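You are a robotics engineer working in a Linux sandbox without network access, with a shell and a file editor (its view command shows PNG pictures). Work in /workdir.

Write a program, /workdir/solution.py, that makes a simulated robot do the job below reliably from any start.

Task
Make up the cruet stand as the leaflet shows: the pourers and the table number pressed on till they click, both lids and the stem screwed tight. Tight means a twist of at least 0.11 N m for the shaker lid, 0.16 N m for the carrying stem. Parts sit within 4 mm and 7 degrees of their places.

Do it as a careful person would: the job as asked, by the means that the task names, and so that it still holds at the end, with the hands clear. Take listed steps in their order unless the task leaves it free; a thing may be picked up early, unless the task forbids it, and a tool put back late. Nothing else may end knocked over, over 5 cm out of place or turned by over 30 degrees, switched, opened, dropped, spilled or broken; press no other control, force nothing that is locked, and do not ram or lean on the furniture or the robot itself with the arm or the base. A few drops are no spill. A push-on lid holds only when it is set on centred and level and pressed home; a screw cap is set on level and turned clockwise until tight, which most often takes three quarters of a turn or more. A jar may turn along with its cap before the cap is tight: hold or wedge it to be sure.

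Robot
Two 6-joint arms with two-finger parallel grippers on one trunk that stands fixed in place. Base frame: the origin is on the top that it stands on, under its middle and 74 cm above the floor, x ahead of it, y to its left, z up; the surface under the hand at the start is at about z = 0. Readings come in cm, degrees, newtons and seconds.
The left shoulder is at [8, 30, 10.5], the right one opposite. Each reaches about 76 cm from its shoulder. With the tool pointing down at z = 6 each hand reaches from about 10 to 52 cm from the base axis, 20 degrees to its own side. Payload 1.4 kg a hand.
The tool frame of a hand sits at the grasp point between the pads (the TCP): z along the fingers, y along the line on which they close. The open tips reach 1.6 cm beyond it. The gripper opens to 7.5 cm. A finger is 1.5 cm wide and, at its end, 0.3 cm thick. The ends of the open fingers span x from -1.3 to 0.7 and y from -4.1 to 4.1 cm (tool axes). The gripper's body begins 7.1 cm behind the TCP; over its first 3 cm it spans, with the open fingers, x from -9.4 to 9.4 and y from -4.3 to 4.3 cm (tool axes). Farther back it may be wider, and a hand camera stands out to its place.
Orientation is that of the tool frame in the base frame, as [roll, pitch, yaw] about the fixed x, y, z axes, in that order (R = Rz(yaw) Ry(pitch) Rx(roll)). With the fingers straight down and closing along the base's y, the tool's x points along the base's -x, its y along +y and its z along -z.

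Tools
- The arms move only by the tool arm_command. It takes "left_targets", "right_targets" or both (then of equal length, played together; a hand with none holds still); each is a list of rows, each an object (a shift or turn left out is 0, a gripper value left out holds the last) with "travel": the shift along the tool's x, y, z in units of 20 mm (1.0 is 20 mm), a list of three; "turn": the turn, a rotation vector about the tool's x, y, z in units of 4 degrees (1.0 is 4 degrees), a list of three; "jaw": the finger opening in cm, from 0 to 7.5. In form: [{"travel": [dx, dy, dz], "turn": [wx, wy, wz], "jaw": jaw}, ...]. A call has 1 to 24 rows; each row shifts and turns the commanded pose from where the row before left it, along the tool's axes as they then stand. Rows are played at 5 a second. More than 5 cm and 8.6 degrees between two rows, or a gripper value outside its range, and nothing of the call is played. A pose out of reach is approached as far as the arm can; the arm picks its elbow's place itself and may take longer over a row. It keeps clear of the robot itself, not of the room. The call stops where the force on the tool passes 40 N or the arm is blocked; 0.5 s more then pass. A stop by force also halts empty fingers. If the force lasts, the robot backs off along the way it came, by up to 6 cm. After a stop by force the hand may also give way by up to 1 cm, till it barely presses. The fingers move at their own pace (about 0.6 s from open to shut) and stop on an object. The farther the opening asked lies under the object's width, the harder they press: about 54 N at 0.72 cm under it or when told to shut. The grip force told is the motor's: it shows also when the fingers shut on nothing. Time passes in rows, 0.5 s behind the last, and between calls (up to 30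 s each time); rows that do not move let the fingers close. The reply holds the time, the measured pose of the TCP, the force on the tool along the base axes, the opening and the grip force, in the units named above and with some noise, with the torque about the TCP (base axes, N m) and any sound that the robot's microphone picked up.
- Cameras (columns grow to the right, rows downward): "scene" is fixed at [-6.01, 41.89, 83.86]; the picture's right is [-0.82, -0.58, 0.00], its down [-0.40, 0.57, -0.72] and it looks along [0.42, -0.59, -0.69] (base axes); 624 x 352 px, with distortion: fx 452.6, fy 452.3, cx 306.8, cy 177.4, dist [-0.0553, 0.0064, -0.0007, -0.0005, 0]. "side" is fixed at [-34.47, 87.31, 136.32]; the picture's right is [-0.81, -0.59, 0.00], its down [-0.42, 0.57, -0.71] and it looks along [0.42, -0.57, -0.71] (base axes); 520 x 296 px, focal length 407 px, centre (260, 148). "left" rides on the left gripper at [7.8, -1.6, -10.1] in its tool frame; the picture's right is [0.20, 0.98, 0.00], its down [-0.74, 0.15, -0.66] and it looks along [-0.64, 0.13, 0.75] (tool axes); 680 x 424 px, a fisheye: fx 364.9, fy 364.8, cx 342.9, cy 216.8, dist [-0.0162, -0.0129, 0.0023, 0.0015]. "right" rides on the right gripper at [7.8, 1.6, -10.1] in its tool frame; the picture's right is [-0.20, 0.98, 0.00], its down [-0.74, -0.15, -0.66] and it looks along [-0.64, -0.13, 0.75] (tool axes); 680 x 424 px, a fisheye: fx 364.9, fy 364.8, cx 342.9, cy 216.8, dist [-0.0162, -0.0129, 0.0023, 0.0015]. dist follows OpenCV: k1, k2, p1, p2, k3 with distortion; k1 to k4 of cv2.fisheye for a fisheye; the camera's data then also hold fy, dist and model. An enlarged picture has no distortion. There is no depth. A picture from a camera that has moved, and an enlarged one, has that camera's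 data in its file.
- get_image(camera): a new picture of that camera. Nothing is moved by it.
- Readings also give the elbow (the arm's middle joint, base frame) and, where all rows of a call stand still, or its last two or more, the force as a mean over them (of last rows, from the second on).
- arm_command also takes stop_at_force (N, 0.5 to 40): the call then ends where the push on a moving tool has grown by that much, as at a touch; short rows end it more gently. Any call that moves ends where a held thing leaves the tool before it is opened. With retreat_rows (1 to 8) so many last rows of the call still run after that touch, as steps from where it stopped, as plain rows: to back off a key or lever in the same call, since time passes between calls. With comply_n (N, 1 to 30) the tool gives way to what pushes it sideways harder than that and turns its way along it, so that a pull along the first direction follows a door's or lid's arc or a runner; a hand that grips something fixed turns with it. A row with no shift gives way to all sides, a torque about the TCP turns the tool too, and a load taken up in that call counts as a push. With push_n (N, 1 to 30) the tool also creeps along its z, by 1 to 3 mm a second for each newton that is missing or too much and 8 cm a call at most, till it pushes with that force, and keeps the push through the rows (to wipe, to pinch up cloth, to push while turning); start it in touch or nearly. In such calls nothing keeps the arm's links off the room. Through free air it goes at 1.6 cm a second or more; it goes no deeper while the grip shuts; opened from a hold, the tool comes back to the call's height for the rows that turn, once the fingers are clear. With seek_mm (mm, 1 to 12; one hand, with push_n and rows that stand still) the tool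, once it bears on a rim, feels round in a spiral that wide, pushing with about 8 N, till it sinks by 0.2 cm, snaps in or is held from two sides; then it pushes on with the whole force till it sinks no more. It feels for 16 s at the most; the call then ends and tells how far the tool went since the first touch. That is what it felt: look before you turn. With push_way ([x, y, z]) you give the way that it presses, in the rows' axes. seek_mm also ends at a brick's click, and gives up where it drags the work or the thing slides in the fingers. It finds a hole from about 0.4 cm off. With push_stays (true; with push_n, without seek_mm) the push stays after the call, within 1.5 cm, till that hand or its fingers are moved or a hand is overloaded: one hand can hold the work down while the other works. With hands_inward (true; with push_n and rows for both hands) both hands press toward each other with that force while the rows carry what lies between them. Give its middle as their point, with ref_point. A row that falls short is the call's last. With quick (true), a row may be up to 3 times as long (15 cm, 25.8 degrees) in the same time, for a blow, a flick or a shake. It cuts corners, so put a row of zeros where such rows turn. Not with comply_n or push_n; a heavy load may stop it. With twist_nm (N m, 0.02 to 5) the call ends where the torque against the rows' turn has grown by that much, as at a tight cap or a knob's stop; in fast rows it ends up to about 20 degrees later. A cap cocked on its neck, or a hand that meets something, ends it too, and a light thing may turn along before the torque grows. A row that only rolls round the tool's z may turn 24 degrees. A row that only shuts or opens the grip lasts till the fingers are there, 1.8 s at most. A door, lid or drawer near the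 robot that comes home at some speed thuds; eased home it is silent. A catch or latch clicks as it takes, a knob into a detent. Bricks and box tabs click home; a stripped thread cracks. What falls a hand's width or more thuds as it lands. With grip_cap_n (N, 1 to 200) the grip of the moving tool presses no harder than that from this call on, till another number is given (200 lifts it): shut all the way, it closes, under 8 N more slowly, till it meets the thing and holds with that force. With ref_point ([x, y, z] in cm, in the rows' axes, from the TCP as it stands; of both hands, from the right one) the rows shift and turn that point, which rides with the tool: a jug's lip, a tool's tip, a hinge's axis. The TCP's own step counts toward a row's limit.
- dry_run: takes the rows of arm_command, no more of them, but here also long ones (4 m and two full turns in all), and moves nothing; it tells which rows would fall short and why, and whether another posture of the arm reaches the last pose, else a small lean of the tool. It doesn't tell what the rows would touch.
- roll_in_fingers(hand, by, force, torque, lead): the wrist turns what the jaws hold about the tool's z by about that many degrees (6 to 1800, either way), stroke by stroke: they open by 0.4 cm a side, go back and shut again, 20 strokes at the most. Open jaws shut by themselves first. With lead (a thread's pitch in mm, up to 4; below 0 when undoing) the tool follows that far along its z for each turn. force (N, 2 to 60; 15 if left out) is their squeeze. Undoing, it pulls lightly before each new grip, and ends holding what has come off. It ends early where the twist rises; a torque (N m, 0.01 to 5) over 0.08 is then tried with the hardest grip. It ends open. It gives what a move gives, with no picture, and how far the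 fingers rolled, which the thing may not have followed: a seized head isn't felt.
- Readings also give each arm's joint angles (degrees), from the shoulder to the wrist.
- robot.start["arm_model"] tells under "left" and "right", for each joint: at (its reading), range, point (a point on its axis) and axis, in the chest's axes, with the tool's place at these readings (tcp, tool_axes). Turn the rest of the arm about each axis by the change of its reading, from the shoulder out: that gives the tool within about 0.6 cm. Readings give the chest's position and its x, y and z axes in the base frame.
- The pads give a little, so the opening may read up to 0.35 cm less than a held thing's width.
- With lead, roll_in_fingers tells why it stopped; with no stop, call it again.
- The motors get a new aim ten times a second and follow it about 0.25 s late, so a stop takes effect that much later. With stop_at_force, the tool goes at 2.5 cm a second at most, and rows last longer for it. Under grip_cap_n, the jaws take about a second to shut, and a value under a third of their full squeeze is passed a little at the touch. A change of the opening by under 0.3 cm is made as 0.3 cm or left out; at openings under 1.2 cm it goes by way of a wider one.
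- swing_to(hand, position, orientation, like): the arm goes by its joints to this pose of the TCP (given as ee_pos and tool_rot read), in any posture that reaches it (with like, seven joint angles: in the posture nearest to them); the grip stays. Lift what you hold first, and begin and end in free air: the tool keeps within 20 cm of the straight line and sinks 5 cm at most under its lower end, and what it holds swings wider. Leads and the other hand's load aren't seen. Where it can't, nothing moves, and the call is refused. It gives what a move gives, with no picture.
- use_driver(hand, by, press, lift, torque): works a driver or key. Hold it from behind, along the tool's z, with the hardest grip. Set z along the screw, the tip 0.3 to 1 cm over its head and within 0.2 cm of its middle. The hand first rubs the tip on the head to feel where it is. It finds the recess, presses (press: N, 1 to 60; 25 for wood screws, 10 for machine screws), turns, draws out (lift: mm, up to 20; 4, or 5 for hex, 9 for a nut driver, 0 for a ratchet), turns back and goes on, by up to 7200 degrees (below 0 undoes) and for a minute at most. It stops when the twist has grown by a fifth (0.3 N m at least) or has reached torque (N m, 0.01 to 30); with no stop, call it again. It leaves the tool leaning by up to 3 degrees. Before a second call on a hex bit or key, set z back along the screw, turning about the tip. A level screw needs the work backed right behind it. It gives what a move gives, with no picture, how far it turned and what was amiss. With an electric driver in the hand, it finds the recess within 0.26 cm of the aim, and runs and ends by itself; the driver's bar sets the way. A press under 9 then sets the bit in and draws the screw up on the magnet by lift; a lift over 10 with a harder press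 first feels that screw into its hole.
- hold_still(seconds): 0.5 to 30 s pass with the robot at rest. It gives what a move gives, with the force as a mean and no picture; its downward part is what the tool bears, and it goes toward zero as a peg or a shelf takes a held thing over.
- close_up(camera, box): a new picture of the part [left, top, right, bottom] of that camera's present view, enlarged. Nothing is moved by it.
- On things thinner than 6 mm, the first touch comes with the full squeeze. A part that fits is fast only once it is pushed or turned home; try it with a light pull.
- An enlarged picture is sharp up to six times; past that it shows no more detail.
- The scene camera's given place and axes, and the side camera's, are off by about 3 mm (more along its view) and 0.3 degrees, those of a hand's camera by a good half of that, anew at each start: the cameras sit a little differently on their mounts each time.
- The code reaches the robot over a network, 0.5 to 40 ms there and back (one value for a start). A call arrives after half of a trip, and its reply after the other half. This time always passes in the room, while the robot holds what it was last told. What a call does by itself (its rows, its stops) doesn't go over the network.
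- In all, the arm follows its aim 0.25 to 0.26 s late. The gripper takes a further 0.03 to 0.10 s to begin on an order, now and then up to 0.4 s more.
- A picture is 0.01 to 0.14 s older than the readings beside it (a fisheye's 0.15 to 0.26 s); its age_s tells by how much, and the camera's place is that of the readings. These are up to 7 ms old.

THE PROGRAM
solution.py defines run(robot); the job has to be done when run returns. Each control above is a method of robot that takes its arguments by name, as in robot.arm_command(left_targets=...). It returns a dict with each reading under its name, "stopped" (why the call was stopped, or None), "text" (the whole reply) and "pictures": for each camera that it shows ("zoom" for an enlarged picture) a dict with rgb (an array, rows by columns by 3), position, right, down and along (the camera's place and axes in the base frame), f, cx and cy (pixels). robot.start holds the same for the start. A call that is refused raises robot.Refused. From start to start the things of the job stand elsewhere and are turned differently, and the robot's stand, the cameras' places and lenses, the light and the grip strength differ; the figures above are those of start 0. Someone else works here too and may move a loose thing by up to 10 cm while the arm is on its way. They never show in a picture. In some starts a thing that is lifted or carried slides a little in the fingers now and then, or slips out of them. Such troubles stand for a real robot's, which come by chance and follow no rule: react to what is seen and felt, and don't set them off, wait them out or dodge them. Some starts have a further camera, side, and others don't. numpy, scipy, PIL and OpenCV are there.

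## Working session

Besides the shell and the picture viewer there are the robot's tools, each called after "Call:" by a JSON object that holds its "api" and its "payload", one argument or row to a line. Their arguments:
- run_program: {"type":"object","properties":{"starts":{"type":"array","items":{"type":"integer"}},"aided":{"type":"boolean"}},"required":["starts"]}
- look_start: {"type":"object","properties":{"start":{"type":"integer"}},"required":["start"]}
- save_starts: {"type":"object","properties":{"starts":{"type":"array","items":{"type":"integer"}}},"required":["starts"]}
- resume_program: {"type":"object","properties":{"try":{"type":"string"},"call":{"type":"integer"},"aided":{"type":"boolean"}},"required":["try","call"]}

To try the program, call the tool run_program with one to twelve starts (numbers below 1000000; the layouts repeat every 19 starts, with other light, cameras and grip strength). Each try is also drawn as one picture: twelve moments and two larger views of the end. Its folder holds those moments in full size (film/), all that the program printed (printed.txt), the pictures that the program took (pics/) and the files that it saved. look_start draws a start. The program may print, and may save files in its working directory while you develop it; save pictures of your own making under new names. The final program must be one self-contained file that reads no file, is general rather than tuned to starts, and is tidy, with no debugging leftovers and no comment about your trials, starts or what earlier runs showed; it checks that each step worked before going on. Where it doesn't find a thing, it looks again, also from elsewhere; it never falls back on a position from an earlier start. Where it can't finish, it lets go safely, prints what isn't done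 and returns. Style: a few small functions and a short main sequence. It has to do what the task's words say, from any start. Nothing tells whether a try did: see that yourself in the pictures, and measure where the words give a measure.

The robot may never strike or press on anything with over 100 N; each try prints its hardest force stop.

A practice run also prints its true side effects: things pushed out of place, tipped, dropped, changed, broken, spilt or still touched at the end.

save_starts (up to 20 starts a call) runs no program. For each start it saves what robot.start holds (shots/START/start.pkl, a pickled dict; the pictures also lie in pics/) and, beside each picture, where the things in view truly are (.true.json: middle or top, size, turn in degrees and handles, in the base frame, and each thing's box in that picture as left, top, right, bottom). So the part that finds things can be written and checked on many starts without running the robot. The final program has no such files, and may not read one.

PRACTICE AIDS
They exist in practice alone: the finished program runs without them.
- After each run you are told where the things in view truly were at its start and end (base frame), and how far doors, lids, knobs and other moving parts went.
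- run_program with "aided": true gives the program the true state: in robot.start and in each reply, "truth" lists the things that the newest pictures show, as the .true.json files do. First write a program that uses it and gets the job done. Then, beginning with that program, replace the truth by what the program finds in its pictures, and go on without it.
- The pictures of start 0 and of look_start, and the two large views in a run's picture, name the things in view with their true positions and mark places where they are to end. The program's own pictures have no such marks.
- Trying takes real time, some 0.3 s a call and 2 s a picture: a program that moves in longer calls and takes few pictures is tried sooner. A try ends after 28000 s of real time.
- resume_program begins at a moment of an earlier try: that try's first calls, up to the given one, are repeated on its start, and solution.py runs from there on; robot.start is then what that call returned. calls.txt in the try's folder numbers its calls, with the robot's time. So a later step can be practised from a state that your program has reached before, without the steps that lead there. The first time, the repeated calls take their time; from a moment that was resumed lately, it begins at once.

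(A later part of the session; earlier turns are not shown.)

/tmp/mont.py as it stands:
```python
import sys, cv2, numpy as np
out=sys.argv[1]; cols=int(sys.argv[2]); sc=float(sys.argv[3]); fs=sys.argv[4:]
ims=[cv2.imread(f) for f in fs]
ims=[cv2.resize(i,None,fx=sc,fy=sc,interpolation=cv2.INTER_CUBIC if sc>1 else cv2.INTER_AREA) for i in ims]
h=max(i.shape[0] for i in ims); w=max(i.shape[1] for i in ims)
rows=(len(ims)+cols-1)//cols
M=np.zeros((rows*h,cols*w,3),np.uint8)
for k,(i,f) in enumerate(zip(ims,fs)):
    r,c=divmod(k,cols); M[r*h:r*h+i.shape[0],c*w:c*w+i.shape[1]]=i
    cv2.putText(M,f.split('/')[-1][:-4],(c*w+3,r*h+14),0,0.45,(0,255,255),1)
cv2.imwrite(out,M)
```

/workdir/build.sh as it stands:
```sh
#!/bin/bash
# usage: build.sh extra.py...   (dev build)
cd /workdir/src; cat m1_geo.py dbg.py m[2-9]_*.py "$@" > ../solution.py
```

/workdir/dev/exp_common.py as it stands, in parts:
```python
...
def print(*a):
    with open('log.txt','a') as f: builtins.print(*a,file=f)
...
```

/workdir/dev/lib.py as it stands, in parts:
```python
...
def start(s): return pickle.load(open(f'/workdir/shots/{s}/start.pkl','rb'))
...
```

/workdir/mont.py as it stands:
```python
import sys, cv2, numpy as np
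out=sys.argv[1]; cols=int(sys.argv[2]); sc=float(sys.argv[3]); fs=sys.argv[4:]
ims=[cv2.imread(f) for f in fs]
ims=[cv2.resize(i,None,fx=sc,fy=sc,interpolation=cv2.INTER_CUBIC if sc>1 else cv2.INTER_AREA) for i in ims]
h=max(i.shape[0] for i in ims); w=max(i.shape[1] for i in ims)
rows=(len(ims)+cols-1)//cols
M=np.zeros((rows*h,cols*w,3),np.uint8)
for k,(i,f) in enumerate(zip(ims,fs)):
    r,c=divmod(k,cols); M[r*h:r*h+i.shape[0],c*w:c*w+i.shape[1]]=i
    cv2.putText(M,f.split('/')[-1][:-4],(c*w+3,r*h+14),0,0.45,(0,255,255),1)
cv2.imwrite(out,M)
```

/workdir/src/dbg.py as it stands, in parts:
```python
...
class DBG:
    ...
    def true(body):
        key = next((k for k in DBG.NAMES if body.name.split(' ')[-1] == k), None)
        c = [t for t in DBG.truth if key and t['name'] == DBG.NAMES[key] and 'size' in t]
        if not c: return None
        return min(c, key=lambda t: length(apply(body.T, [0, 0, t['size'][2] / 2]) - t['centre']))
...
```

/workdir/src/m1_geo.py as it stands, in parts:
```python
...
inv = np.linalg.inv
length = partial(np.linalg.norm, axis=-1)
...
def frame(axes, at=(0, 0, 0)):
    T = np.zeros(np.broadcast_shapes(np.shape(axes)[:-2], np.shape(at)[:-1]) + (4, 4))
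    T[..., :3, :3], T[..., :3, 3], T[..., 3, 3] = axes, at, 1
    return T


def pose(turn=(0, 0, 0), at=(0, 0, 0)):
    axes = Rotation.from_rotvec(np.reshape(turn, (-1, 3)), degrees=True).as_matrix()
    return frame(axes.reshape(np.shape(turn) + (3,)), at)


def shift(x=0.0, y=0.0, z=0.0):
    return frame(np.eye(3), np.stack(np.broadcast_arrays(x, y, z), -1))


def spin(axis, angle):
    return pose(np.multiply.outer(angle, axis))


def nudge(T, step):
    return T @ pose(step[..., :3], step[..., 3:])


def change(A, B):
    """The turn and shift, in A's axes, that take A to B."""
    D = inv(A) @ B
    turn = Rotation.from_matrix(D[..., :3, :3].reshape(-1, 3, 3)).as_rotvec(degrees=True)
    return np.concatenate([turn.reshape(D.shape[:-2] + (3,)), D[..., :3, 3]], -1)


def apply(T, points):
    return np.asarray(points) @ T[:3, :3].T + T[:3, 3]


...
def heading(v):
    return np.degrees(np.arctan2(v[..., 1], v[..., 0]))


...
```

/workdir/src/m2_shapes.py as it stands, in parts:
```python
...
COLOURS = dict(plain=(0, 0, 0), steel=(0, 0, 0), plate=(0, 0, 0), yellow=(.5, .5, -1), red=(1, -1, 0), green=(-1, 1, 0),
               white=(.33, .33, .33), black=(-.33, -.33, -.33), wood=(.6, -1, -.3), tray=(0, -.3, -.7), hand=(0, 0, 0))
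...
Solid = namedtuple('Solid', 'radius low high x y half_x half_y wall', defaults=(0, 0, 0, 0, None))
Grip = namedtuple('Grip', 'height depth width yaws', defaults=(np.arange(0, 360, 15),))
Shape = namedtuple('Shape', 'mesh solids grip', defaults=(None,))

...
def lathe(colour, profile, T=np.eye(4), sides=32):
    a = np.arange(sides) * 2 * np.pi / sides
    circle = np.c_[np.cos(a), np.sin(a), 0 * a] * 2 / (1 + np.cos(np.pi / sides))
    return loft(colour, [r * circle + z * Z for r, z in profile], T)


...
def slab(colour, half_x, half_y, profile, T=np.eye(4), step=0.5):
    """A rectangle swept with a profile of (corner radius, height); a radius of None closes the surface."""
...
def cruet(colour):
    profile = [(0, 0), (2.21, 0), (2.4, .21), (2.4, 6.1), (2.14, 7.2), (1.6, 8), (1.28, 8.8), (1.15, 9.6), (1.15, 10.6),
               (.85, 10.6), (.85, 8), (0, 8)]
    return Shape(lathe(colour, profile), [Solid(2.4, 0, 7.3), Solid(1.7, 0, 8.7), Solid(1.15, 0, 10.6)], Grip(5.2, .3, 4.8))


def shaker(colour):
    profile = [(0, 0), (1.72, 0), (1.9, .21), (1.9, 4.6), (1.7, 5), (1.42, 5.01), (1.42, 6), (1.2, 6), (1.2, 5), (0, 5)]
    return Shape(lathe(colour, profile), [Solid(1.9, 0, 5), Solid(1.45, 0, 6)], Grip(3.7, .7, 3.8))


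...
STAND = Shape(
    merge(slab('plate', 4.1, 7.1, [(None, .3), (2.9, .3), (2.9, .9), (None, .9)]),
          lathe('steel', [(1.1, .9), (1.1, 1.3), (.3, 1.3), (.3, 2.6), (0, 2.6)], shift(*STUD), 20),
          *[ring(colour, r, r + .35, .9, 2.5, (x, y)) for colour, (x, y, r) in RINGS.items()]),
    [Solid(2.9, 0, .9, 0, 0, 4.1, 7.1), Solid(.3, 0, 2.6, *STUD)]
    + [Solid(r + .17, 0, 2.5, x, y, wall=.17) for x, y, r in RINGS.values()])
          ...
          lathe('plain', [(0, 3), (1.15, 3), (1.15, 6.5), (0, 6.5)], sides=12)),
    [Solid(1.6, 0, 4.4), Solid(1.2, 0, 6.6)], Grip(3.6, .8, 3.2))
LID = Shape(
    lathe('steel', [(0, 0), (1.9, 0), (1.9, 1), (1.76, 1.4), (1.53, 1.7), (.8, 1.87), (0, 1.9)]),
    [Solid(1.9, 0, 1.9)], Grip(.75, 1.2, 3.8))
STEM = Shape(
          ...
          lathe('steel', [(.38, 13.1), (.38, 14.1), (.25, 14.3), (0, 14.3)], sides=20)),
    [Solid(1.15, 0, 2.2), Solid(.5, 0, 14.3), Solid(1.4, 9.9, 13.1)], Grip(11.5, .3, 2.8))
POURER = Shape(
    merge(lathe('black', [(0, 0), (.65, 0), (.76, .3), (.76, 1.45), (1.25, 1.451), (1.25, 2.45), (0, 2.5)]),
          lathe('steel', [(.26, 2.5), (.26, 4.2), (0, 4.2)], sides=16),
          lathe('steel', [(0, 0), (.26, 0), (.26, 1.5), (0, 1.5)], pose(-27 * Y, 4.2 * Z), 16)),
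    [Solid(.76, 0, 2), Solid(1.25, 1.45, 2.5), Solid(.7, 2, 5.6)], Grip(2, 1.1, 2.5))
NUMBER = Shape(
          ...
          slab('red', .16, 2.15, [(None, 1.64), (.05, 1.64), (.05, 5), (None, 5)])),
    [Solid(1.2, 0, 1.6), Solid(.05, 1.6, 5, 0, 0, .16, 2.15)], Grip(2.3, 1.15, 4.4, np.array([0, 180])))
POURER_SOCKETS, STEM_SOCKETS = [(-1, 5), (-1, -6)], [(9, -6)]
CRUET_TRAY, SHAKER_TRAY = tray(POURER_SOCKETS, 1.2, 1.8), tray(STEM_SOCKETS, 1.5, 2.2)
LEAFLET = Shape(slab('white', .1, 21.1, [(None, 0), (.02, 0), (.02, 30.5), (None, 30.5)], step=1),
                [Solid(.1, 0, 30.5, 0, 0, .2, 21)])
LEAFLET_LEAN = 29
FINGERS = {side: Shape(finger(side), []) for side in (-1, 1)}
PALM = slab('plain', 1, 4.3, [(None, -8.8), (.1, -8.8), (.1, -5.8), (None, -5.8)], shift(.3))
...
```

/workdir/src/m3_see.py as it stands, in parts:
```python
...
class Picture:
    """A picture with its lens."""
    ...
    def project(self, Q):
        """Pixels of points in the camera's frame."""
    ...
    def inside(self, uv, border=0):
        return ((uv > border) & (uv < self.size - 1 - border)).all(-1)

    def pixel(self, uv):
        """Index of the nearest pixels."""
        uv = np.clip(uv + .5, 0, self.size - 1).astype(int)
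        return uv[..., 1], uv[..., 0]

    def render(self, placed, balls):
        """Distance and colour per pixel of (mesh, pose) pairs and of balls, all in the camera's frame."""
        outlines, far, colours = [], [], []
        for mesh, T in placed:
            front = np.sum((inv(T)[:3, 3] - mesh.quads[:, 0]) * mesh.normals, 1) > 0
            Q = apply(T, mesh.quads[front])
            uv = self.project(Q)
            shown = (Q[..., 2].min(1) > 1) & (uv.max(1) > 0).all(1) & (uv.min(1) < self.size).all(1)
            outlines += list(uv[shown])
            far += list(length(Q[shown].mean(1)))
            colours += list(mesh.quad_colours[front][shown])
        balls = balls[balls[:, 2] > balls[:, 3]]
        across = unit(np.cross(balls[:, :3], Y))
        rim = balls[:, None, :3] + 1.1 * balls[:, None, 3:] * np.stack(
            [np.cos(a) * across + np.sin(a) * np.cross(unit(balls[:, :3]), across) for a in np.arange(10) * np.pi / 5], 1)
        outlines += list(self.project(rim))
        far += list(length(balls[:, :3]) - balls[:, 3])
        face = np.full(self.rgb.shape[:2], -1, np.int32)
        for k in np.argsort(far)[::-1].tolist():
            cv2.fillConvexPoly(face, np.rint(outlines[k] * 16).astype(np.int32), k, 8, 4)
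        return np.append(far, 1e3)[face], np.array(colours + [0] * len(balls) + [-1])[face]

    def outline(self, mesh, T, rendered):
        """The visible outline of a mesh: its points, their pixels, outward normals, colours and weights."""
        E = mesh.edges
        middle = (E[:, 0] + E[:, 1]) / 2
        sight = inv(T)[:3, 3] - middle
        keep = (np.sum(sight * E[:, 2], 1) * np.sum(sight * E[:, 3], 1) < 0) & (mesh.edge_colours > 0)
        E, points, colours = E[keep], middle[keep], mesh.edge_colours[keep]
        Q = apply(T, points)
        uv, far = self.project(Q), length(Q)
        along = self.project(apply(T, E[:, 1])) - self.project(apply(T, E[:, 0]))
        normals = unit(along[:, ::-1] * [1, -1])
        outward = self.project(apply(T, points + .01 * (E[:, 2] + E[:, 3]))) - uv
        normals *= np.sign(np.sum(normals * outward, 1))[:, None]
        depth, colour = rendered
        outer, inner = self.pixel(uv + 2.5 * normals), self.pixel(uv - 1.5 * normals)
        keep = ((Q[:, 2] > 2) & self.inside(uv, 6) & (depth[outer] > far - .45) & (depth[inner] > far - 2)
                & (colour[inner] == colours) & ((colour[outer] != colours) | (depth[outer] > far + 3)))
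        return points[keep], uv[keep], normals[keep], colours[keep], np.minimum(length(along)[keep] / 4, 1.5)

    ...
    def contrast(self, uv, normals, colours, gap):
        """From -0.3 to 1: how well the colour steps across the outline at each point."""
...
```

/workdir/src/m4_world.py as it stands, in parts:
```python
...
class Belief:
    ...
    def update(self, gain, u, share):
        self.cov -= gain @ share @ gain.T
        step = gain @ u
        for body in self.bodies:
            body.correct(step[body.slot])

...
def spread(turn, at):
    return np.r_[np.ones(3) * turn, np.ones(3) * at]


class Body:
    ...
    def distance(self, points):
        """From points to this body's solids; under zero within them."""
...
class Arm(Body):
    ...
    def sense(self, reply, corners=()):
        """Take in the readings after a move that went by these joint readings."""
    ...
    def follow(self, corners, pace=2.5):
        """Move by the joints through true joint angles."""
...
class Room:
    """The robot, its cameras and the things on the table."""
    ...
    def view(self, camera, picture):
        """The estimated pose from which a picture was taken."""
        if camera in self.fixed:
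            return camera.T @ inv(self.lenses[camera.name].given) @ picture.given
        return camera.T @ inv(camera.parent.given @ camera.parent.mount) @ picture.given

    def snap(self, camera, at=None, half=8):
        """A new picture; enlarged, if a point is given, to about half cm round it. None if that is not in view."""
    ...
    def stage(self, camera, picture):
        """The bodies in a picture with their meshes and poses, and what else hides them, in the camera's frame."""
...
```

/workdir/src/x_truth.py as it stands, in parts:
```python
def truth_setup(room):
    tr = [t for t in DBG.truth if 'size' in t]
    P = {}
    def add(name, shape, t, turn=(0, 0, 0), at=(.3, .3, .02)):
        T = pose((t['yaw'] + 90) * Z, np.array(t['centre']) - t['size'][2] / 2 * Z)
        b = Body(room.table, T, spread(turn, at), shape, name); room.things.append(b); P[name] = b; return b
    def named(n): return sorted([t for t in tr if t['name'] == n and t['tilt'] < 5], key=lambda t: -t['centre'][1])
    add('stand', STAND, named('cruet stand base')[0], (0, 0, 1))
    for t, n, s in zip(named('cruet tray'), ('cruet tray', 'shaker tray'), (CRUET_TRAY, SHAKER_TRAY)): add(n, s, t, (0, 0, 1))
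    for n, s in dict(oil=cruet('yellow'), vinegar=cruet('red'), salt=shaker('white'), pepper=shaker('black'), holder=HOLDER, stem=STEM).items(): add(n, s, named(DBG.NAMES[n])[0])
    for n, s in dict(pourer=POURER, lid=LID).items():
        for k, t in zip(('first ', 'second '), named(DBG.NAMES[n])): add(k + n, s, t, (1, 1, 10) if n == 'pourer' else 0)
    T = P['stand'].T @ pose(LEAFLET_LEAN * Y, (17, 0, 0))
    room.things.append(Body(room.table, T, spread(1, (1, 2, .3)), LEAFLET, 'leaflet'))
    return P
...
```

```bash
cd /workdir; cat > src/x2.py <<'E'
def run(robot):
    room = Room(robot); out = [{k: v for k, v in robot.start.items()}]
    for hs in (-35, -25), (-5, 25), (-55, -45), (35, -5):
        for arm, h in zip(room.arms, hs): arm.follow([np.array([h, -10, 3, 84, 0, 0.])], pace=3.5)
        pics = {}
        for c in room.fixed[:1] + [a.camera for a in room.arms]:
            r = robot.get_image(camera=c.name); pics[c.name] = r['pictures'][c.name]
        if len(out) in (1, 4):
            for k, y in enumerate((15, -15, -45)):
                p = room.snap(room.fixed[0], np.array([38, y, 3.]), 24)
                if p: pics['zoom%d' % k] = {**p.__dict__, 'rgb': p.rgb.astype(np.uint8)}
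        out.append({**r, 'pictures': pics, 'lags': [a.lag for a in room.arms]})
    pickle.dump(out, open('survey.pkl', 'wb'))
E
./build.sh x2.py
```

```text
(no output)
```

Call:
{"api": "run_program", "payload": {
  "starts": [19,22,29,31,33,34,36,37],
  "aided": true
}}

```text
start 19: the program ran to its end; ended at 26 s after 26 calls; force stops 0; side effects: none; picture: runs/014_start19/film.png
truly, at the start (base frame, cm): cruet stand base middle [38.0, -22.5, 1.3], turned -90.0 degrees; small oil cruet middle [46.3, 10.1, 5.7], turned -88.0 degrees; small vinegar cruet middle [46.7, -0.9, 5.7], turned -88.0 degrees; glazed salt shaker middle [37.0, -40.7, 3.4], turned -134.0 degrees; glazed pepper shaker middle [37.5, -51.0, 3.4], turned -90.0 degrees; toothpick holder middle [27.5, 4.0, 3.7], turned -88.0 degrees; cruet pourer middle [36.3, 9.8, 3.3], turned -88.0 degrees; cruet pourer middle [46.2, -7.2, 1.7], turned 49.0 degrees; shaker lid middle [28.5, -43.0, 1.4], turned -90.0 degrees; shaker lid middle [28.5, -51.0, 1.4], turned -90.0 degrees; carrying stem middle [47.0, -56.0, 7.6], turned -90.0 degrees; table number middle [43.3, -43.3, 1.3], turned 104.0 degrees; cruet tray middle [38.0, -50.0, 1.1], turned -90.0 degrees; cruet tray middle [37.5, 4.8, 0.9], turned -88.0 degrees
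truly, at the end (base frame, cm): cruet stand base middle [38.0, -22.5, 1.3], turned -90.0 degrees; small oil cruet middle [46.3, 10.1, 5.7], turned -88.0 degrees; small vinegar cruet middle [46.7, -0.9, 5.7], turned -88.0 degrees; glazed salt shaker middle [37.0, -40.7, 3.4], turned -134.0 degrees; glazed pepper shaker middle [37.5, -51.0, 3.4], turned -90.0 degrees; toothpick holder middle [27.5, 4.0, 3.7], turned -88.0 degrees; cruet pourer middle [36.3, 9.8, 3.3], turned -88.0 degrees; cruet pourer middle [46.2, -7.2, 1.7], turned 49.0 degrees; shaker lid middle [28.5, -43.0, 1.4], turned -90.0 degrees; shaker lid middle [28.5, -51.0, 1.4], turned -90.0 degrees; carrying stem middle [47.0, -56.0, 7.6], turned -90.0 degrees; table number middle [43.3, -43.3, 1.3], turned 104.0 degrees; cruet tray middle [38.0, -50.0, 1.1], turned -90.0 degrees; leaflet middle [64.5, -22.5, 13.3], turned -90.0 degrees; cruet tray middle [37.5, 4.8, 0.9], turned -88.0 degrees

start 22: the program ran to its end; ended at 27 s after 26 calls; force stops 0; side effects: none; picture: runs/014_start22/film.png
truly, at the start (base frame, cm): cruet stand base middle [38.0, -2.5, 1.3], turned -90.0 degrees; small oil cruet middle [46.2, 31.2, 5.7], turned -92.0 degrees; small vinegar cruet middle [50.3, 7.5, 5.3], turned 96.0 degrees; glazed salt shaker middle [39.9, -22.1, 3.4], turned 176.0 degrees; glazed pepper shaker middle [35.7, -32.8, 3.4], turned -89.0 degrees; toothpick holder middle [27.0, 26.4, 3.7], turned -92.0 degrees; cruet pourer middle [36.2, 31.6, 3.3], turned -92.0 degrees; cruet pourer middle [50.1, 1.2, 1.3], turned -167.0 degrees; shaker lid middle [26.6, -24.9, 1.4], turned -89.0 degrees; shaker lid middle [26.7, -32.9, 1.4], turned -89.0 degrees; carrying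 stem middle [45.3, -37.7, 7.6], turned -89.0 degrees; table number middle [47.0, -21.4, 1.3], turned -23.0 degrees; cruet tray middle [37.0, 26.5, 0.9], turned -92.0 degrees; cruet tray middle [36.2, -31.8, 1.1], turned -89.0 degrees; leaflet middle [65.3, -3.3, 13.3], turned -91.0 degrees; spray arm tray middle [30.0, 40.5, -24.4], turned -90.0 degrees
truly, at the end (base frame, cm): cruet stand base middle [38.0, -2.5, 1.3], turned -90.0 degrees; small oil cruet middle [46.2, 31.2, 5.7], turned -92.0 degrees; small vinegar cruet middle [50.3, 7.5, 5.3], turned 96.0 degrees; glazed salt shaker middle [39.9, -22.1, 3.4], turned 176.0 degrees; glazed pepper shaker middle [35.7, -32.8, 3.4], turned -89.0 degrees; toothpick holder middle [27.0, 26.4, 3.7], turned -92.0 degrees; cruet pourer middle [36.2, 31.6, 3.3], turned -92.0 degrees; cruet pourer middle [50.1, 1.2, 1.3], turned -167.0 degrees; shaker lid middle [26.6, -24.9, 1.4], turned -89.0 degrees; shaker lid middle [26.7, -32.9, 1.4], turned -89.0 degrees; carrying stem middle [45.3, -37.7, 7.6], turned -89.0 degrees; table number middle [47.0, -21.4, 1.3], turned -23.0 degrees; cruet tray middle [36.2, -31.8, 1.1], turned -89.0 degrees; cruet tray middle [37.0, 26.5, 0.9], turned -92.0 degrees
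truly, parts that move: salad spinner lid turns from 0 (shut) to 105 (open) degrees: -0 at the start, -0 to -0 on the way, -0 at the end; salad spinner basket turns from 0 (shut) to 360 (open) degrees: -0 at the start, -0 to -0 on the way, -0 at the end; burger press plunger slides from 0 (shut) to 85 (open) mm: -0 at the start, -0 to -0 on the way, -0 at the end

start 29: the program ran to its end; ended at 28 s after 26 calls; force stops 0; side effects: none; picture: runs/014_start29/film.png
truly, at the start (base frame, cm): cruet stand base middle [38.0, -22.5, 1.3], turned -90.0 degrees; small oil cruet middle [47.0, 10.0, 5.7], turned -90.0 degrees; small vinegar cruet middle [47.0, -1.0, 5.7], turned -90.0 degrees; glazed salt shaker middle [49.0, -30.7, 3.0], turned -17.0 degrees; glazed pepper shaker middle [36.1, -50.9, 3.4], turned -88.0 degrees; toothpick holder middle [28.0, 4.5, 3.7], turned -90.0 degrees; cruet pourer middle [37.0, 10.0, 3.3], turned -90.0 degrees; cruet pourer middle [51.5, -9.1, 1.4], turned -103.0 degrees; shaker lid middle [26.7, -43.2, 1.4], turned -88.0 degrees; shaker lid middle [27.1, -51.2, 1.4], turned -88.0 degrees; carrying stem middle [45.8, -55.5, 7.6], turned -88.0 degrees; table number middle [43.9, -37.9, 1.5], turned 117.0 degrees; cruet tray middle [36.5, -49.8, 1.1], turned -88.0 degrees; cruet tray middle [38.0, 5.0, 0.9], turned -90.0 degrees; salad spinner basket middle [35.0, -100.5, 16.9], turned to -0.0 degrees (shut 0.0, open 360.0); salad spinner middle [35.9, -100.5, 18.7], turned -90.0 degrees
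truly, at the end (base frame, cm): cruet stand base middle [38.0, -22.5, 1.3], turned -90.0 degrees; small oil cruet middle [47.0, 10.0, 5.7], turned -90.0 degrees; small vinegar cruet middle [47.0, -1.0, 5.7], turned -90.0 degrees; glazed salt shaker middle [49.0, -30.7, 3.0], turned -17.0 degrees; glazed pepper shaker middle [36.1, -50.9, 3.4], turned -88.0 degrees; toothpick holder middle [28.0, 4.5, 3.7], turned -90.0 degrees; cruet pourer middle [37.0, 10.0, 3.3], turned -90.0 degrees; cruet pourer middle [51.5, -9.1, 1.4], turned -103.0 degrees; shaker lid middle [26.7, -43.2, 1.4], turned -88.0 degrees; shaker lid middle [27.1, -51.2, 1.4], turned -88.0 degrees; carrying stem middle [45.8, -55.5, 7.6], turned -88.0 degrees; table number middle [43.9, -37.9, 1.5], turned 117.0 degrees; cruet tray middle [36.5, -49.8, 1.1], turned -88.0 degrees; leaflet middle [65.0, -25.2, 13.3], turned -90.0 degrees; cruet tray middle [38.0, 5.0, 0.9], turned -90.0 degrees
truly, parts that move: salad spinner basket turns from 0 (shut) to 360 (open) degrees: -0 at the start, -0 to -0 on the way, -0 at the end

start 31: the program ran to its end; ended at 27 s after 26 calls; force stops 0; side effects: none; picture: runs/014_start31/film.png
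truly, at the start (base frame, cm): cruet stand base middle [38.0, -22.5, 1.3], turned -90.0 degrees; small oil cruet middle [45.4, 9.8, 5.7], turned -88.0 degrees; small vinegar cruet middle [47.6, -1.0, 5.7], turned -60.0 degrees; glazed salt shaker middle [38.1, -41.2, 3.4], turned -151.0 degrees; glazed pepper shaker middle [36.3, -53.1, 3.4], turned -85.0 degrees; toothpick holder middle [26.6, 3.6, 3.7], turned -88.0 degrees; cruet pourer middle [35.4, 9.4, 3.3], turned -88.0 degrees; cruet pourer middle [50.6, -11.0, 1.3], turned -120.0 degrees; shaker lid middle [26.6, -46.0, 1.4], turned -85.0 degrees; shaker lid middle [27.3, -53.9, 1.4], turned -85.0 degrees; carrying stem middle [46.2, -57.3, 7.6], turned -85.0 degrees; table number middle [47.4, -40.8, 1.3], turned 46.0 degrees; cruet tray middle [36.7, -52.1, 1.1], turned -85.0 degrees; cruet tray middle [36.5, 4.4, 0.9], turned -88.0 degrees; salad spinner basket middle [35.0, -100.5, 16.9], turned to -0.0 degrees (shut 0.0, open 360.0); salad spinner middle [35.9, -100.5, 18.7], turned -90.0 degrees
truly, at the end (base frame, cm): cruet stand base middle [38.0, -22.5, 1.3], turned -90.0 degrees; small oil cruet middle [45.4, 9.8, 5.7], turned -88.0 degrees; small vinegar cruet middle [47.6, -1.0, 5.7], turned -60.0 degrees; glazed salt shaker middle [38.1, -41.2, 3.4], turned -151.0 degrees; glazed pepper shaker middle [36.3, -53.1, 3.4], turned -85.0 degrees; toothpick holder middle [26.6, 3.6, 3.7], turned -88.0 degrees; cruet pourer middle [35.4, 9.4, 3.3], turned -88.0 degrees; cruet pourer middle [50.6, -11.0, 1.3], turned -120.0 degrees; shaker lid middle [26.6, -46.0, 1.4], turned -85.0 degrees; shaker lid middle [27.3, -53.9, 1.4], turned -85.0 degrees; carrying stem middle [46.2, -57.3, 7.6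], turned -85.0 degrees; table number middle [47.4, -40.8, 1.3], turned 46.0 degrees; cruet tray middle [36.7, -52.1, 1.1], turned -85.0 degrees; leaflet middle [64.5, -22.5, 13.3], turned -90.0 degrees; cruet tray middle [36.5, 4.4, 0.9], turned -88.0 degrees
truly, parts that move: salad spinner basket turns from 0 (shut) to 360 (open) degrees: -0 at the start, -0 to -0 on the way, -0 at the end

start 33: the program ran to its end; ended at 25 s after 26 calls; force stops 0; side effects: none; picture: runs/014_start33/film.png
truly, at the start (base frame, cm): cruet stand base middle [33.0, -7.5, 1.3], turned -90.0 degrees; small oil cruet middle [40.0, 26.7, 5.7], turned -91.0 degrees; small vinegar cruet middle [44.7, -15.3, 5.3], turned -7.0 degrees; glazed salt shaker middle [34.5, -25.9, 3.4], turned -35.0 degrees; glazed pepper shaker middle [32.5, -36.0, 3.4], turned -90.0 degrees; toothpick holder middle [20.9, 21.6, 3.7], turned -91.0 degrees; cruet pourer middle [30.0, 26.9, 3.3], turned -91.0 degrees; cruet pourer middle [44.7, 3.6, 1.3], turned 139.0 degrees; shaker lid middle [23.5, -28.0, 1.4], turned -90.0 degrees; shaker lid middle [23.5, -36.0, 1.4], turned -90.0 degrees; carrying stem middle [42.0, -41.0, 7.6], turned -90.0 degrees; table number middle [45.7, -25.4, 1.3], turned -106.0 degrees; cruet tray middle [30.9, 21.9, 0.9], turned -91.0 degrees; cruet tray middle [33.0, -35.0, 1.1], turned -90.0 degrees; leaflet middle [59.9, -6.0, 13.3], turned -90.0 degrees; spray arm tray middle [25.0, 35.5, -24.4], turned -90.0 degrees
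truly, at the end (base frame, cm): cruet stand base middle [33.0, -7.5, 1.3], turned -90.0 degrees; small oil cruet middle [40.0, 26.7, 5.7], turned -91.0 degrees; small vinegar cruet middle [44.7, -15.3, 5.3], turned -7.0 degrees; glazed salt shaker middle [34.5, -25.9, 3.4], turned -35.0 degrees; glazed pepper shaker middle [32.5, -36.0, 3.4], turned -90.0 degrees; toothpick holder middle [20.9, 21.6, 3.7], turned -91.0 degrees; cruet pourer middle [30.0, 26.9, 3.3], turned -91.0 degrees; cruet pourer middle [44.7, 3.6, 1.3], turned 139.0 degrees; shaker lid middle [23.5, -28.0, 1.4], turned -90.0 degrees; shaker lid middle [23.5, -36.0, 1.4], turned -90.0 degrees; carrying stem middle [42.0, -41.0, 7.6], turned -90.0 degrees; table number middle [45.7, -25.4, 1.3], turned -106.0 degrees; cruet tray middle [33.0, -35.0, 1.1], turned -90.0 degrees; cruet tray middle [30.9, 21.9, 0.9], turned -91.0 degrees; leaflet middle [59.9, -6.0, 13.3], turned -90.0 degrees; hub seal middle [25.0, 43.0, -24.2], turned -90.0 degrees
truly, parts that move: salad spinner lid turns from 0 (shut) to 105 (open) degrees: -0 at the start, -0 to -0 on the way, -0 at the end; salad spinner basket turns from 0 (shut) to 360 (open) degrees: -0 at the start, -0 to -0 on the way, -0 at the end

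start 34: the program ran to its end; ended at 27 s after 26 calls; force stops 0; side effects: none; picture: runs/014_start34/film.png
truly, at the start (base frame, cm): cruet stand base middle [38.0, -22.5, 1.3], turned -90.0 degrees; small oil cruet middle [45.8, 9.6, 5.7], turned -86.0 degrees; small vinegar cruet middle [48.2, -3.3, 5.7], turned 35.0 degrees; glazed salt shaker middle [51.3, -33.4, 3.0], turned 169.0 degrees; glazed pepper shaker middle [36.4, -55.8, 3.4], turned -87.0 degrees; toothpick holder middle [27.2, 2.9, 3.7], turned -86.0 degrees; cruet pourer middle [35.8, 9.0, 3.3], turned -86.0 degrees; cruet pourer middle [36.5, -2.0, 3.3], turned -86.0 degrees; shaker lid middle [27.0, -48.3, 1.4], turned -87.0 degrees; shaker lid middle [27.4, -56.3, 1.4], turned -87.0 degrees; carrying stem middle [46.2, -60.3, 7.6], turned -87.0 degrees; table number middle [41.6, -43.1, 1.5], turned 116.0 degrees; leaflet middle [65.2, -23.6, 13.3], turned -89.0 degrees; cruet tray middle [37.2, 4.1, 0.9], turned -86.0 degrees; cruet tray middle [36.9, -54.8, 1.1], turned -87.0 degrees
truly, at the end (base frame, cm): cruet stand base middle [38.0, -22.5, 1.3], turned -90.0 degrees; small oil cruet middle [45.8, 9.6, 5.7], turned -86.0 degrees; small vinegar cruet middle [48.2, -3.3, 5.7], turned 35.0 degrees; glazed salt shaker middle [51.3, -33.4, 3.0], turned 169.0 degrees; glazed pepper shaker middle [36.4, -55.8, 3.4], turned -87.0 degrees; toothpick holder middle [27.2, 2.9, 3.7], turned -86.0 degrees; cruet pourer middle [35.8, 9.0, 3.3], turned -86.0 degrees; cruet pourer middle [36.5, -2.0, 3.3], turned -86.0 degrees; shaker lid middle [27.0, -48.3, 1.4], turned -87.0 degrees; shaker lid middle [27.4, -56.3, 1.4], turned -87.0 degrees; carrying stem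 middle [46.2, -60.3, 7.6], turned -87.0 degrees; table number middle [41.6, -43.1, 1.5], turned 116.0 degrees; cruet tray middle [36.9, -54.8, 1.1], turned -87.0 degrees; leaflet middle [65.2, -23.6, 13.3], turned -89.0 degrees; cruet tray middle [37.2, 4.1, 0.9], turned -86.0 degrees

start 36: the program ran to its end; ended at 27 s after 26 calls; force stops 0; side effects: none; picture: runs/014_start36/film.png
truly, at the start (base frame, cm): cruet stand base middle [38.0, -2.5, 1.3], turned -90.0 degrees; small oil cruet middle [44.7, 31.0, 5.7], turned -90.0 degrees; small vinegar cruet middle [50.7, 5.7, 5.3], turned -170.0 degrees; glazed salt shaker middle [41.7, -23.6, 3.4], turned -57.0 degrees; glazed pepper shaker middle [37.5, -31.0, 3.4], turned -90.0 degrees; toothpick holder middle [25.7, 25.5, 3.7], turned -90.0 degrees; cruet pourer middle [34.7, 31.0, 3.3], turned -90.0 degrees; cruet pourer middle [47.5, 16.2, 1.7], turned -95.0 degrees; shaker lid middle [28.5, -23.0, 1.4], turned -90.0 degrees; shaker lid middle [28.5, -31.0, 1.4], turned -90.0 degrees; carrying stem middle [47.0, -36.0, 7.6], turned -90.0 degrees; table number middle [48.0, -19.2, 1.3], turned -72.0 degrees; cruet tray middle [38.0, -30.0, 1.1], turned -90.0 degrees; cruet tray middle [35.7, 26.0, 0.9], turned -90.0 degrees; leaflet middle [64.6, -2.5, 13.3], turned -90.0 degrees
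truly, at the end (base frame, cm): cruet stand base middle [38.0, -2.5, 1.3], turned -90.0 degrees; small oil cruet middle [44.7, 31.0, 5.7], turned -90.0 degrees; small vinegar cruet middle [50.7, 5.7, 5.3], turned -170.0 degrees; glazed salt shaker middle [41.7, -23.6, 3.4], turned -57.0 degrees; glazed pepper shaker middle [37.5, -31.0, 3.4], turned -90.0 degrees; toothpick holder middle [25.7, 25.5, 3.7], turned -90.0 degrees; cruet pourer middle [34.7, 31.0, 3.3], turned -90.0 degrees; cruet pourer middle [47.5, 16.2, 1.7], turned -95.0 degrees; shaker lid middle [28.5, -23.0, 1.4], turned -90.0 degrees; shaker lid middle [28.5, -31.0, 1.4], turned -90.0 degrees; carrying stem middle [47.0, -36.0, 7.6], turned -90.0 degrees; table number middle [48.0, -19.2, 1.3], turned -72.0 degrees; cruet tray middle [38.0, -30.0, 1.1], turned -90.0 degrees; cruet tray middle [35.7, 26.0, 0.9], turned -90.0 degrees
truly, parts that move: salad spinner lid turns from 0 (shut) to 105 (open) degrees: -0 at the start, -0 to -0 on the way, -0 at the end; salad spinner basket turns from 0 (shut) to 360 (open) degrees: -0 at the start, -0 to -0 on the way, -0 at the end; burger press plunger slides from 0 (shut) to 85 (open) mm: -0 at the start, -0 to -0 on the way, -0 at the end

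start 37: the program ran to its end; ended at 26 s after 26 calls; force stops 0; side effects: none; picture: runs/014_start37/film.png
truly, at the start (base frame, cm): cruet stand base middle [38.0, -22.5, 1.3], turned -90.0 degrees; small oil cruet middle [47.0, 10.0, 5.7], turned -90.0 degrees; small vinegar cruet middle [47.0, -1.0, 5.7], turned -90.0 degrees; glazed salt shaker middle [39.3, -40.4, 3.4], turned -138.0 degrees; glazed pepper shaker middle [36.3, -52.5, 3.4], turned -91.0 degrees; toothpick holder middle [28.0, 4.5, 3.7], turned -90.0 degrees; cruet pourer middle [37.0, 10.0, 3.3], turned -90.0 degrees; cruet pourer middle [37.0, -1.0, 3.3], turned -90.0 degrees; shaker lid middle [27.5, -44.3, 1.4], turned -91.0 degrees; shaker lid middle [27.3, -52.3, 1.4], turned -91.0 degrees; carrying stem middle [45.7, -57.7, 7.6], turned -91.0 degrees; table number middle [50.9, -26.4, 0.9], turned 50.0 degrees; leaflet middle [64.7, -24.0, 13.3], turned -90.0 degrees; cruet tray middle [36.8, -51.5, 1.1], turned -91.0 degrees; cruet tray middle [38.0, 5.0, 0.9], turned -90.0 degrees
truly, at the end (base frame, cm): cruet stand base middle [38.0, -22.5, 1.3], turned -90.0 degrees; small oil cruet middle [47.0, 10.0, 5.7], turned -90.0 degrees; small vinegar cruet middle [47.0, -1.0, 5.7], turned -90.0 degrees; glazed salt shaker middle [39.3, -40.4, 3.4], turned -138.0 degrees; glazed pepper shaker middle [36.3, -52.5, 3.4], turned -91.0 degrees; toothpick holder middle [28.0, 4.5, 3.7], turned -90.0 degrees; cruet pourer middle [37.0, 10.0, 3.3], turned -90.0 degrees; cruet pourer middle [37.0, -1.0, 3.3], turned -90.0 degrees; shaker lid middle [27.5, -44.3, 1.4], turned -91.0 degrees; shaker lid middle [27.3, -52.3, 1.4], turned -91.0 degrees; carrying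 stem middle [45.7, -57.7, 7.6], turned -91.0 degrees; table number middle [50.9, -26.4, 0.9], turned 50.0 degrees; cruet tray middle [36.8, -51.5, 1.1], turned -91.0 degrees; leaflet middle [64.7, -24.0, 13.3], turned -90.0 degrees; cruet tray middle [38.0, 5.0, 0.9], turned -90.0 degrees
```

```bash
cd /workdir; ls runs/014_start19 runs/014_start19/pics | head -40 | tr '\n' ' '
```

```text
runs/014_start19: calls.txt film film.png pics printed.txt solution.py survey.pkl  runs/014_start19/pics: 000_left.json 000_left.png 000_right.json 000_right.png 000_scene.json 000_scene.png 000_side.json 000_side.png 004_scene.json 004_scene.png 005_left.json 005_left.png 006_right.json 006_right.png 007_zoom.json 007_zoom.png 008_zoom.json 008_zoom.png 009_zoom.json 009_zoom.png 013_scene.json 013_scene.png 014_left.json 014_left.png 015_right.json 015_right.png 019_scene.json 019_scene.png 020_left.json 020_left.png 
```

```bash
cd /workdir; python mont.py tmp/m.png 4 0.6 $(for s in 22 34; do for f in 005_left 006_right 014_left 015_right 020_left 021_right 025_left 026_right; do ls runs/014_start$s/pics/$f.png 2>/dev/null; done; done); ls runs/014_start22/pics/*.png | tr '\n' ' ' | sed 's/runs.014_start22.pics.//g'
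```

```text
000_left.png 000_right.png 000_scene.png 000_side.png 004_scene.png 005_left.png 006_right.png 007_zoom.png 008_zoom.png 009_zoom.png 013_scene.png 014_left.png 015_right.png 019_scene.png 020_left.png 021_right.png 025_scene.png 026_left.png 027_right.png 028_zoom.png 029_zoom.png 030_zoom.png 
```

View /workdir/tmp/m.png

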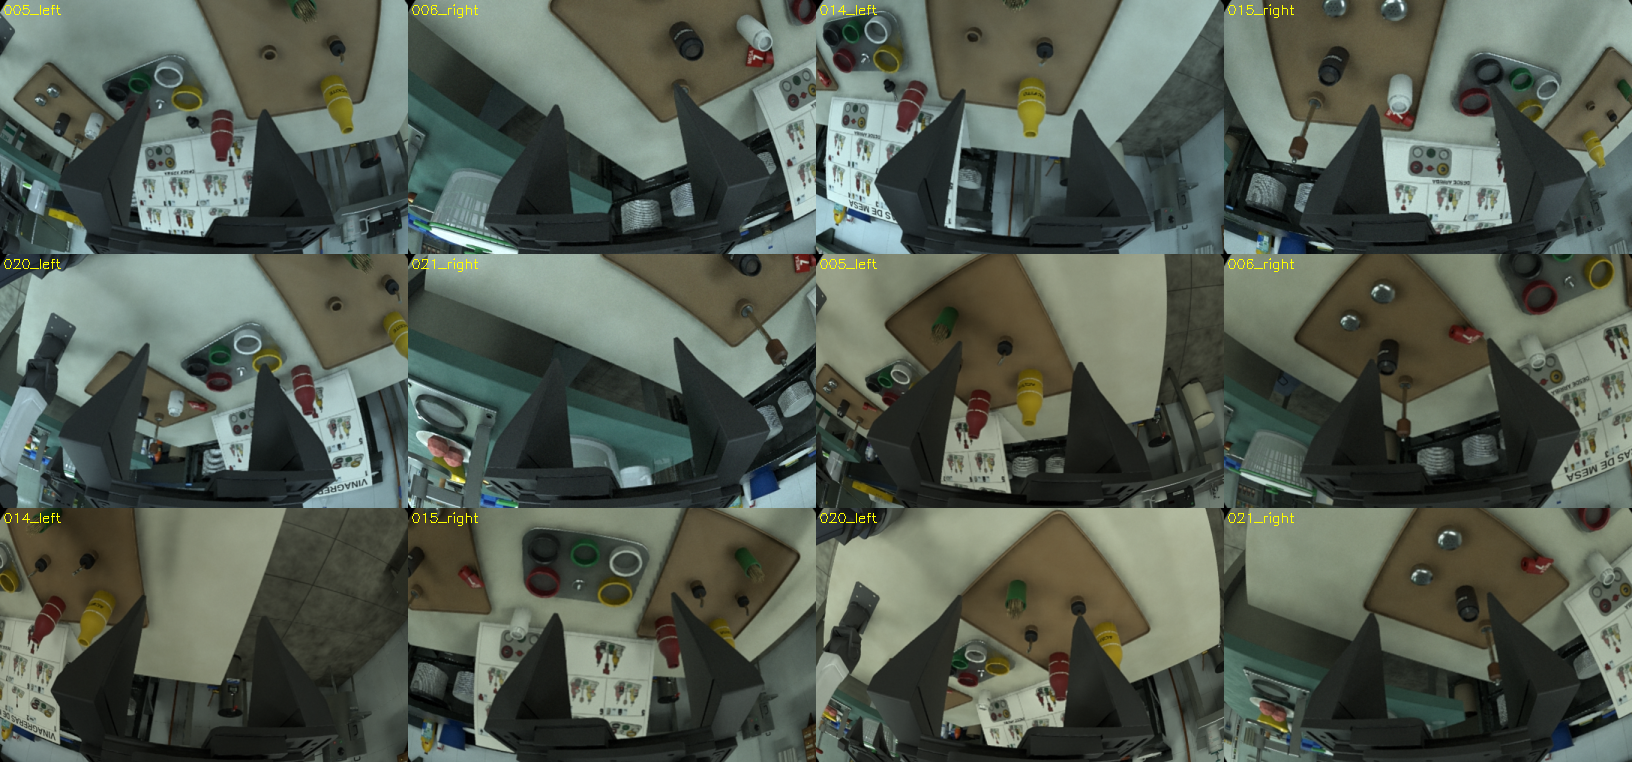

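```bash
cd /workdir; python - <<'E'
p='src/m2_shapes.py'; s=open(p).read()
s=s.replace("""Grip = namedtuple('Grip', 'height depth width yaws', defaults=(np.arange(0, 360, 15),))
Shape = namedtuple('Shape', 'mesh solids grip', defaults=(None,))""",
"""Grip = namedtuple('Grip', 'height depth width floor yaws', defaults=(-np.inf, np.arange(0, 360, 15)))
Shape = namedtuple('Shape', 'mesh solids grip tilts round', defaults=(None, (0,), False))""")
s=s.replace("""    return Shape(lathe(colour, profile), [Solid(2.4, 0, 7.3), Solid(1.7, 0, 8.7), Solid(1.15, 0, 10.6)], Grip(5.2, .3, 4.8))""",
"""    solids = [Solid(2.4, 0, 7.3), Solid(1.7, 0, 8.7), Solid(1.15, 0, 10.6)]
    return Shape(lathe(colour, profile), solids, Grip(5.2, .3, 4.8), (0, 90), True)""")
s=s.replace("Grip(3.7, .7, 3.8))","Grip(3.7, .7, 3.8), (0, 90), True)").replace("Grip(3.6, .8, 3.2))","Grip(3.6, .8, 3.2), (0, 90), True)")
s=s.replace("Grip(.75, 1.2, 3.8))","Grip(.75, 1.2, 3.8, .1), (0, 180), True)").replace("Grip(11.5, .3, 2.8))","Grip(11.5, .3, 2.8), (0, 89), True)")
s=s.replace("""          lathe('steel', [(0, 0), (.26, 0), (.26, 1.5), (0, 1.5)], pose(-27 * Y, 4.2 * Z), 16)),
    [Solid(.76, 0, 2), Solid(1.25, 1.45, 2.5), Solid(.7, 2, 5.6)], Grip(2, 1.1, 2.5))""",
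"""          ),
    [Solid(.76, 0, 2), Solid(1.25, 1.45, 2.5), Solid(.7, 2, 5.6)], Grip(2, 1.1, 2.4, 1.6), (0, 90), True)""")
s=s.replace("""          lathe('steel', [(.26, 2.5), (.26, 4.2), (0, 4.2)], sides=16),
          ),""","""          lathe('steel', [(.26, 2.5), (.26, 4.2)], sides=16), lathe('plain', [(.26, 4.2), (.7, 5.5), (0, 5.6)], sides=8)),""")
s=s.replace("Grip(2.3, 1.15, 4.4, np.array([0, 180])))","Grip(2.3, 1.15, 4.4, yaws=np.array([0, 180])), (0, 105))")
s=s.replace("""LEAFLET = Shape(slab('white', .1, 21.1, [(None, 0), (.02, 0), (.02, 30.5), (None, 30.5)], step=1),
                [Solid(.1, 0, 30.5, 0, 0, .2, 21)])
LEAFLET_LEAN = 29
""","""LEAFLET = Shape(slab('white', .1, 21.1, [(None, 0), (.02, 0), (.02, 30.5), (None, 30.5)], step=1),
                [Solid(.1, 0, 30.5, 0, 0, .2, 21)], None, (29,))
""")
open(p,'w').write(s)
p='src/m3_see.py'; s=open(p).read()
s=s.replace("""    def outline(self, mesh, T, rendered):""","""    def outline(self, mesh, T, rendered=None):""")
s=s.replace("""        depth, colour = rendered
        outer, inner = self.pixel(uv + 2.5 * normals), self.pixel(uv - 1.5 * normals)
        keep = ((Q[:, 2] > 2) & self.inside(uv, 6) & (depth[outer] > far - .45) & (depth[inner] > far - 2)
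                & (colour[inner] == colours) & ((colour[outer] != colours) | (depth[outer] > far + 3)))
""","""        keep = Q[:, 2] > 2
        if rendered:
            depth, colour = rendered
            outer, inner = self.pixel(uv + 2.5 * normals), self.pixel(uv - 1.5 * normals)
            keep &= (self.inside(uv, 6) & (depth[outer] > far - .45) & (depth[inner] > far - 2)
                     & (colour[inner] == colours) & ((colour[outer] != colours) | (depth[outer] > far + 3)))
""")
s=s.replace("def render(self, placed, balls):","def render(self, placed, balls=np.zeros((0, 4))):")
open(p,'w').write(s)
p='src/x_truth.py'; s=open(p).read()
s=s.replace("LEAFLET_LEAN","29"); open(p,'w').write(s)
E
cat > src/m6_find.py <<'E'
# ---------------------------------------------------------------- finding things

AREA = np.array([[12, -72], [72, 48]])


def resting(shape, lean):
    """A thing at rest with that tilt, on the floor and centred over the origin."""
    T = spin(Y, lean)
    corners = apply(T, shape.mesh.quads[:, 0])
    return shift(*-(corners.min(0) + [1, 1, 0] * np.ptp(corners, axis=0) / 2)) @ T


def floor(room, places):
    """The places, raised on to whatever level floor is there."""
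    places = np.c_[places[:, :2], np.zeros(len(places))]
    for height in .4, .9:
        for thing in room.things:
            if not thing.shape.grip:
                places[thing.distance(places * [1, 1, 0] + (height - .1) * Z) < 0, 2] = height
    return places


def match(views, mesh, poses, gap, exact):
    """How well a mesh shows, where nothing known explains or hides it, at each of some poses that are much alike."""
    total, weight = 0, .25
    for picture, back, (depth, colour) in views:
        T = back @ poses[len(poses) // 2]
        points, _, normals, colours, weights = picture.outline(mesh, T, exact and picture.render([(mesh, T)]))
        if weights.sum() < 4 or picture.project(T[:3, 3]).__abs__().max() > 1200:
            continue
        some = np.searchsorted(np.cumsum(weights), (np.arange(count := 90 if exact else 30) + .5) / count * weights.sum())
        placed = back @ poses
        Q = points[some] @ np.swapaxes(placed[:, :3, :3], 1, 2) + placed[:, None, :3, 3]
        uv, normals, colours = picture.project(Q.astype(np.float32)), normals[some], colours[some]
        pixels = max(gap * picture.focal[0] / length(T[:3, 3]), 1.5)
        inner, outer = picture.pixel(uv - pixels * normals), picture.pixel(uv + pixels * normals)
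        shown = picture.inside(uv, 3) & (np.minimum(depth[inner], depth[outer]) > length(Q) - 1.5)
        fresh = (colour[inner] != colours) | (colours == list(COLOURS).index('tray'))
        along = np.abs(picture.contrast(uv, normals[:, ::-1] * [1, -1], colours, pixels))
        size = min(weights.sum() / 40, 1) ** .5
        total += size * np.mean(shown * fresh * (picture.contrast(uv, normals, colours, pixels) - .5 * along), 1)
        weight += size * shown.mean(1)
    return total / weight + np.zeros(len(poses))


def spot(room, views, shape, tilts):
    """The pose at which a thing shows best, and how well."""
    rng, guesses = np.random.default_rng(0), []
    for lean in tilts:
        rest = resting(shape, lean)
        reach = length(apply(rest, shape.mesh.quads[:, 0])[:, :2]).max()
        step = .45 + reach / 20
        turn = 360 if shape.round and lean % 180 == 0 else np.degrees(1.5 * step / reach)
        side = np.arange(21) * step
        for corner in itertools.product(*map(np.arange, *AREA, [21 * step] * 2)):
            places = floor(room, np.array(list(itertools.product(side, side))) + corner)
            if not shape.grip:
                places[:, 2] = 0
            free = np.all([thing.distance(places + (.6 + rest[2, 3]) * Z) > .3 for thing in room.things] + [places[:, 0] < 99], 0)
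            for yaw in np.arange(0, 360, turn) if free.any() else ():
                poses = frame(np.eye(3), places[free]) @ spin(Z, yaw) @ rest
                scores = match(views, shape.mesh, poses, .7 * step, False)
                guesses.append((scores.max(), poses[scores.argmax()], step, turn % 360))
    best, tried = [], []
    for _, T, step, turn in sorted(guesses, key=lambda guess: -guess[0]):
        if all(length(change(T, B) / spread(40, 4 * step)) > 1 for B in tried):
            tried.append(T)
            for scale in 1, .5, .25:
                steps = np.r_[np.zeros((1, 6)), rng.normal(size=(150, 6))] * [0, 0, turn, step, step, 0] * scale / 2
                centre = shift(*apply(T, shape.mesh.quads[:, 0]).mean(0))
                poses = np.roll(nudge(centre, steps) @ inv(centre) @ T, 75, 0)
                scores = match(views, shape.mesh, poses, .2 + .4 * step * scale, True)
                T = poses[scores.argmax()]
            best.append((scores.max(), T))
            if len(best) == 8:
                break
    best.sort(key=lambda pair: -pair[0])
    DBG.best = best  # dbg
    return best[0]


def sights(room, pictures):
    views = []
    for camera, picture in pictures:
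        _, placed, others, balls = room.stage(camera, picture)
        views.append((picture, inv(room.view(camera, picture)), picture.render(placed + others, balls)))
    return views


E
cat > tmp/f.py <<'E'
import sys,pickle,time
for m in('m1_geo','dbg','m2_shapes','m3_see','m4_world','m5_plan','m6_find'): exec(open(f'/workdir/src/{m}.py').read())
DBG.keep=False; DBG.log=lambda *a:None
class R: pass
def load(s):
    out=pickle.load(open(f'/workdir/runs/014_start{s}/survey.pkl','rb')); r=R(); r.start=out[0]
    import glob,json; tr={}
    for f in sorted(glob.glob(f'/workdir/shots/{s%19}/pics/*.true.json')):
        for t in json.load(open(f))['things']:
            if 'size' in t: tr[(t['name'],tuple(t['centre']))]=t
    DBG.truth=list(tr.values()); return Room(r),out
def goto(room,d,zoom=False):
    for a,l in zip(room.arms,d['lags']): a.sense(d); a.lag=l
    pics=[(c,Picture(d['pictures'][c.name])) for c in room.fixed[:1]+[a.camera for a in room.arms]]
    zs=[]
    for k,v in d['pictures'].items():
        if k.startswith('zoom'): p=Picture.__new__(Picture); p.__dict__.update(v); p.rgb=p.rgb.astype(np.float32); zs.append((room.fixed[0],p))
    return zs+pics[1:] if zoom and zs else pics
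def cen(shape,T): c=shape.mesh.quads[:,0]; return apply(T,(c.min(0)+c.max(0))/2)
def miss(name,shape,T):
    c=[t for t in DBG.truth if t['name']==DBG.NAMES.get(name.split()[-1],name)]
    return min([length(cen(shape,T)[:2]-t['centre'][:2]) for t in c]+[99]) if c else cen(shape,T)[0]
if __name__=='__main__':
  for s in map(int,sys.argv[1:]):
    room,out=load(s); pics=goto(room,out[4])
    for name,shape in dict(stand=STAND,leaflet=LEAFLET,tray=CRUET_TRAY).items():
        t=time.time(); sc,T=spot(room,sights(room,pics[:1]),shape,shape.tilts)
        print(s,name,'%.1fs'%(time.time()-t),' '.join('%.2f(%.1f,%d)'%(a,miss(name,shape,B),heading(B[:3,0])) for a,B in DBG.best))
E
cd tmp; python f.py 19 34 36
```

```text
Traceback (most recent call last):
  File "/workdir/tmp/f.py", line 25, in <module>
    room,out=load(s); pics=goto(room,out[4])
                           ~~~~^^^^^^^^^^^^^
  File "/workdir/tmp/f.py", line 13, in goto
    for a,l in zip(room.arms,d['lags']): a.sense(d); a.lag=l
                                         ~~~~~~~^^^
  File "<string>", line 153, in sense
  File "<string>", line 104, in read_pose
KeyError: 'left_tool_rot'
```

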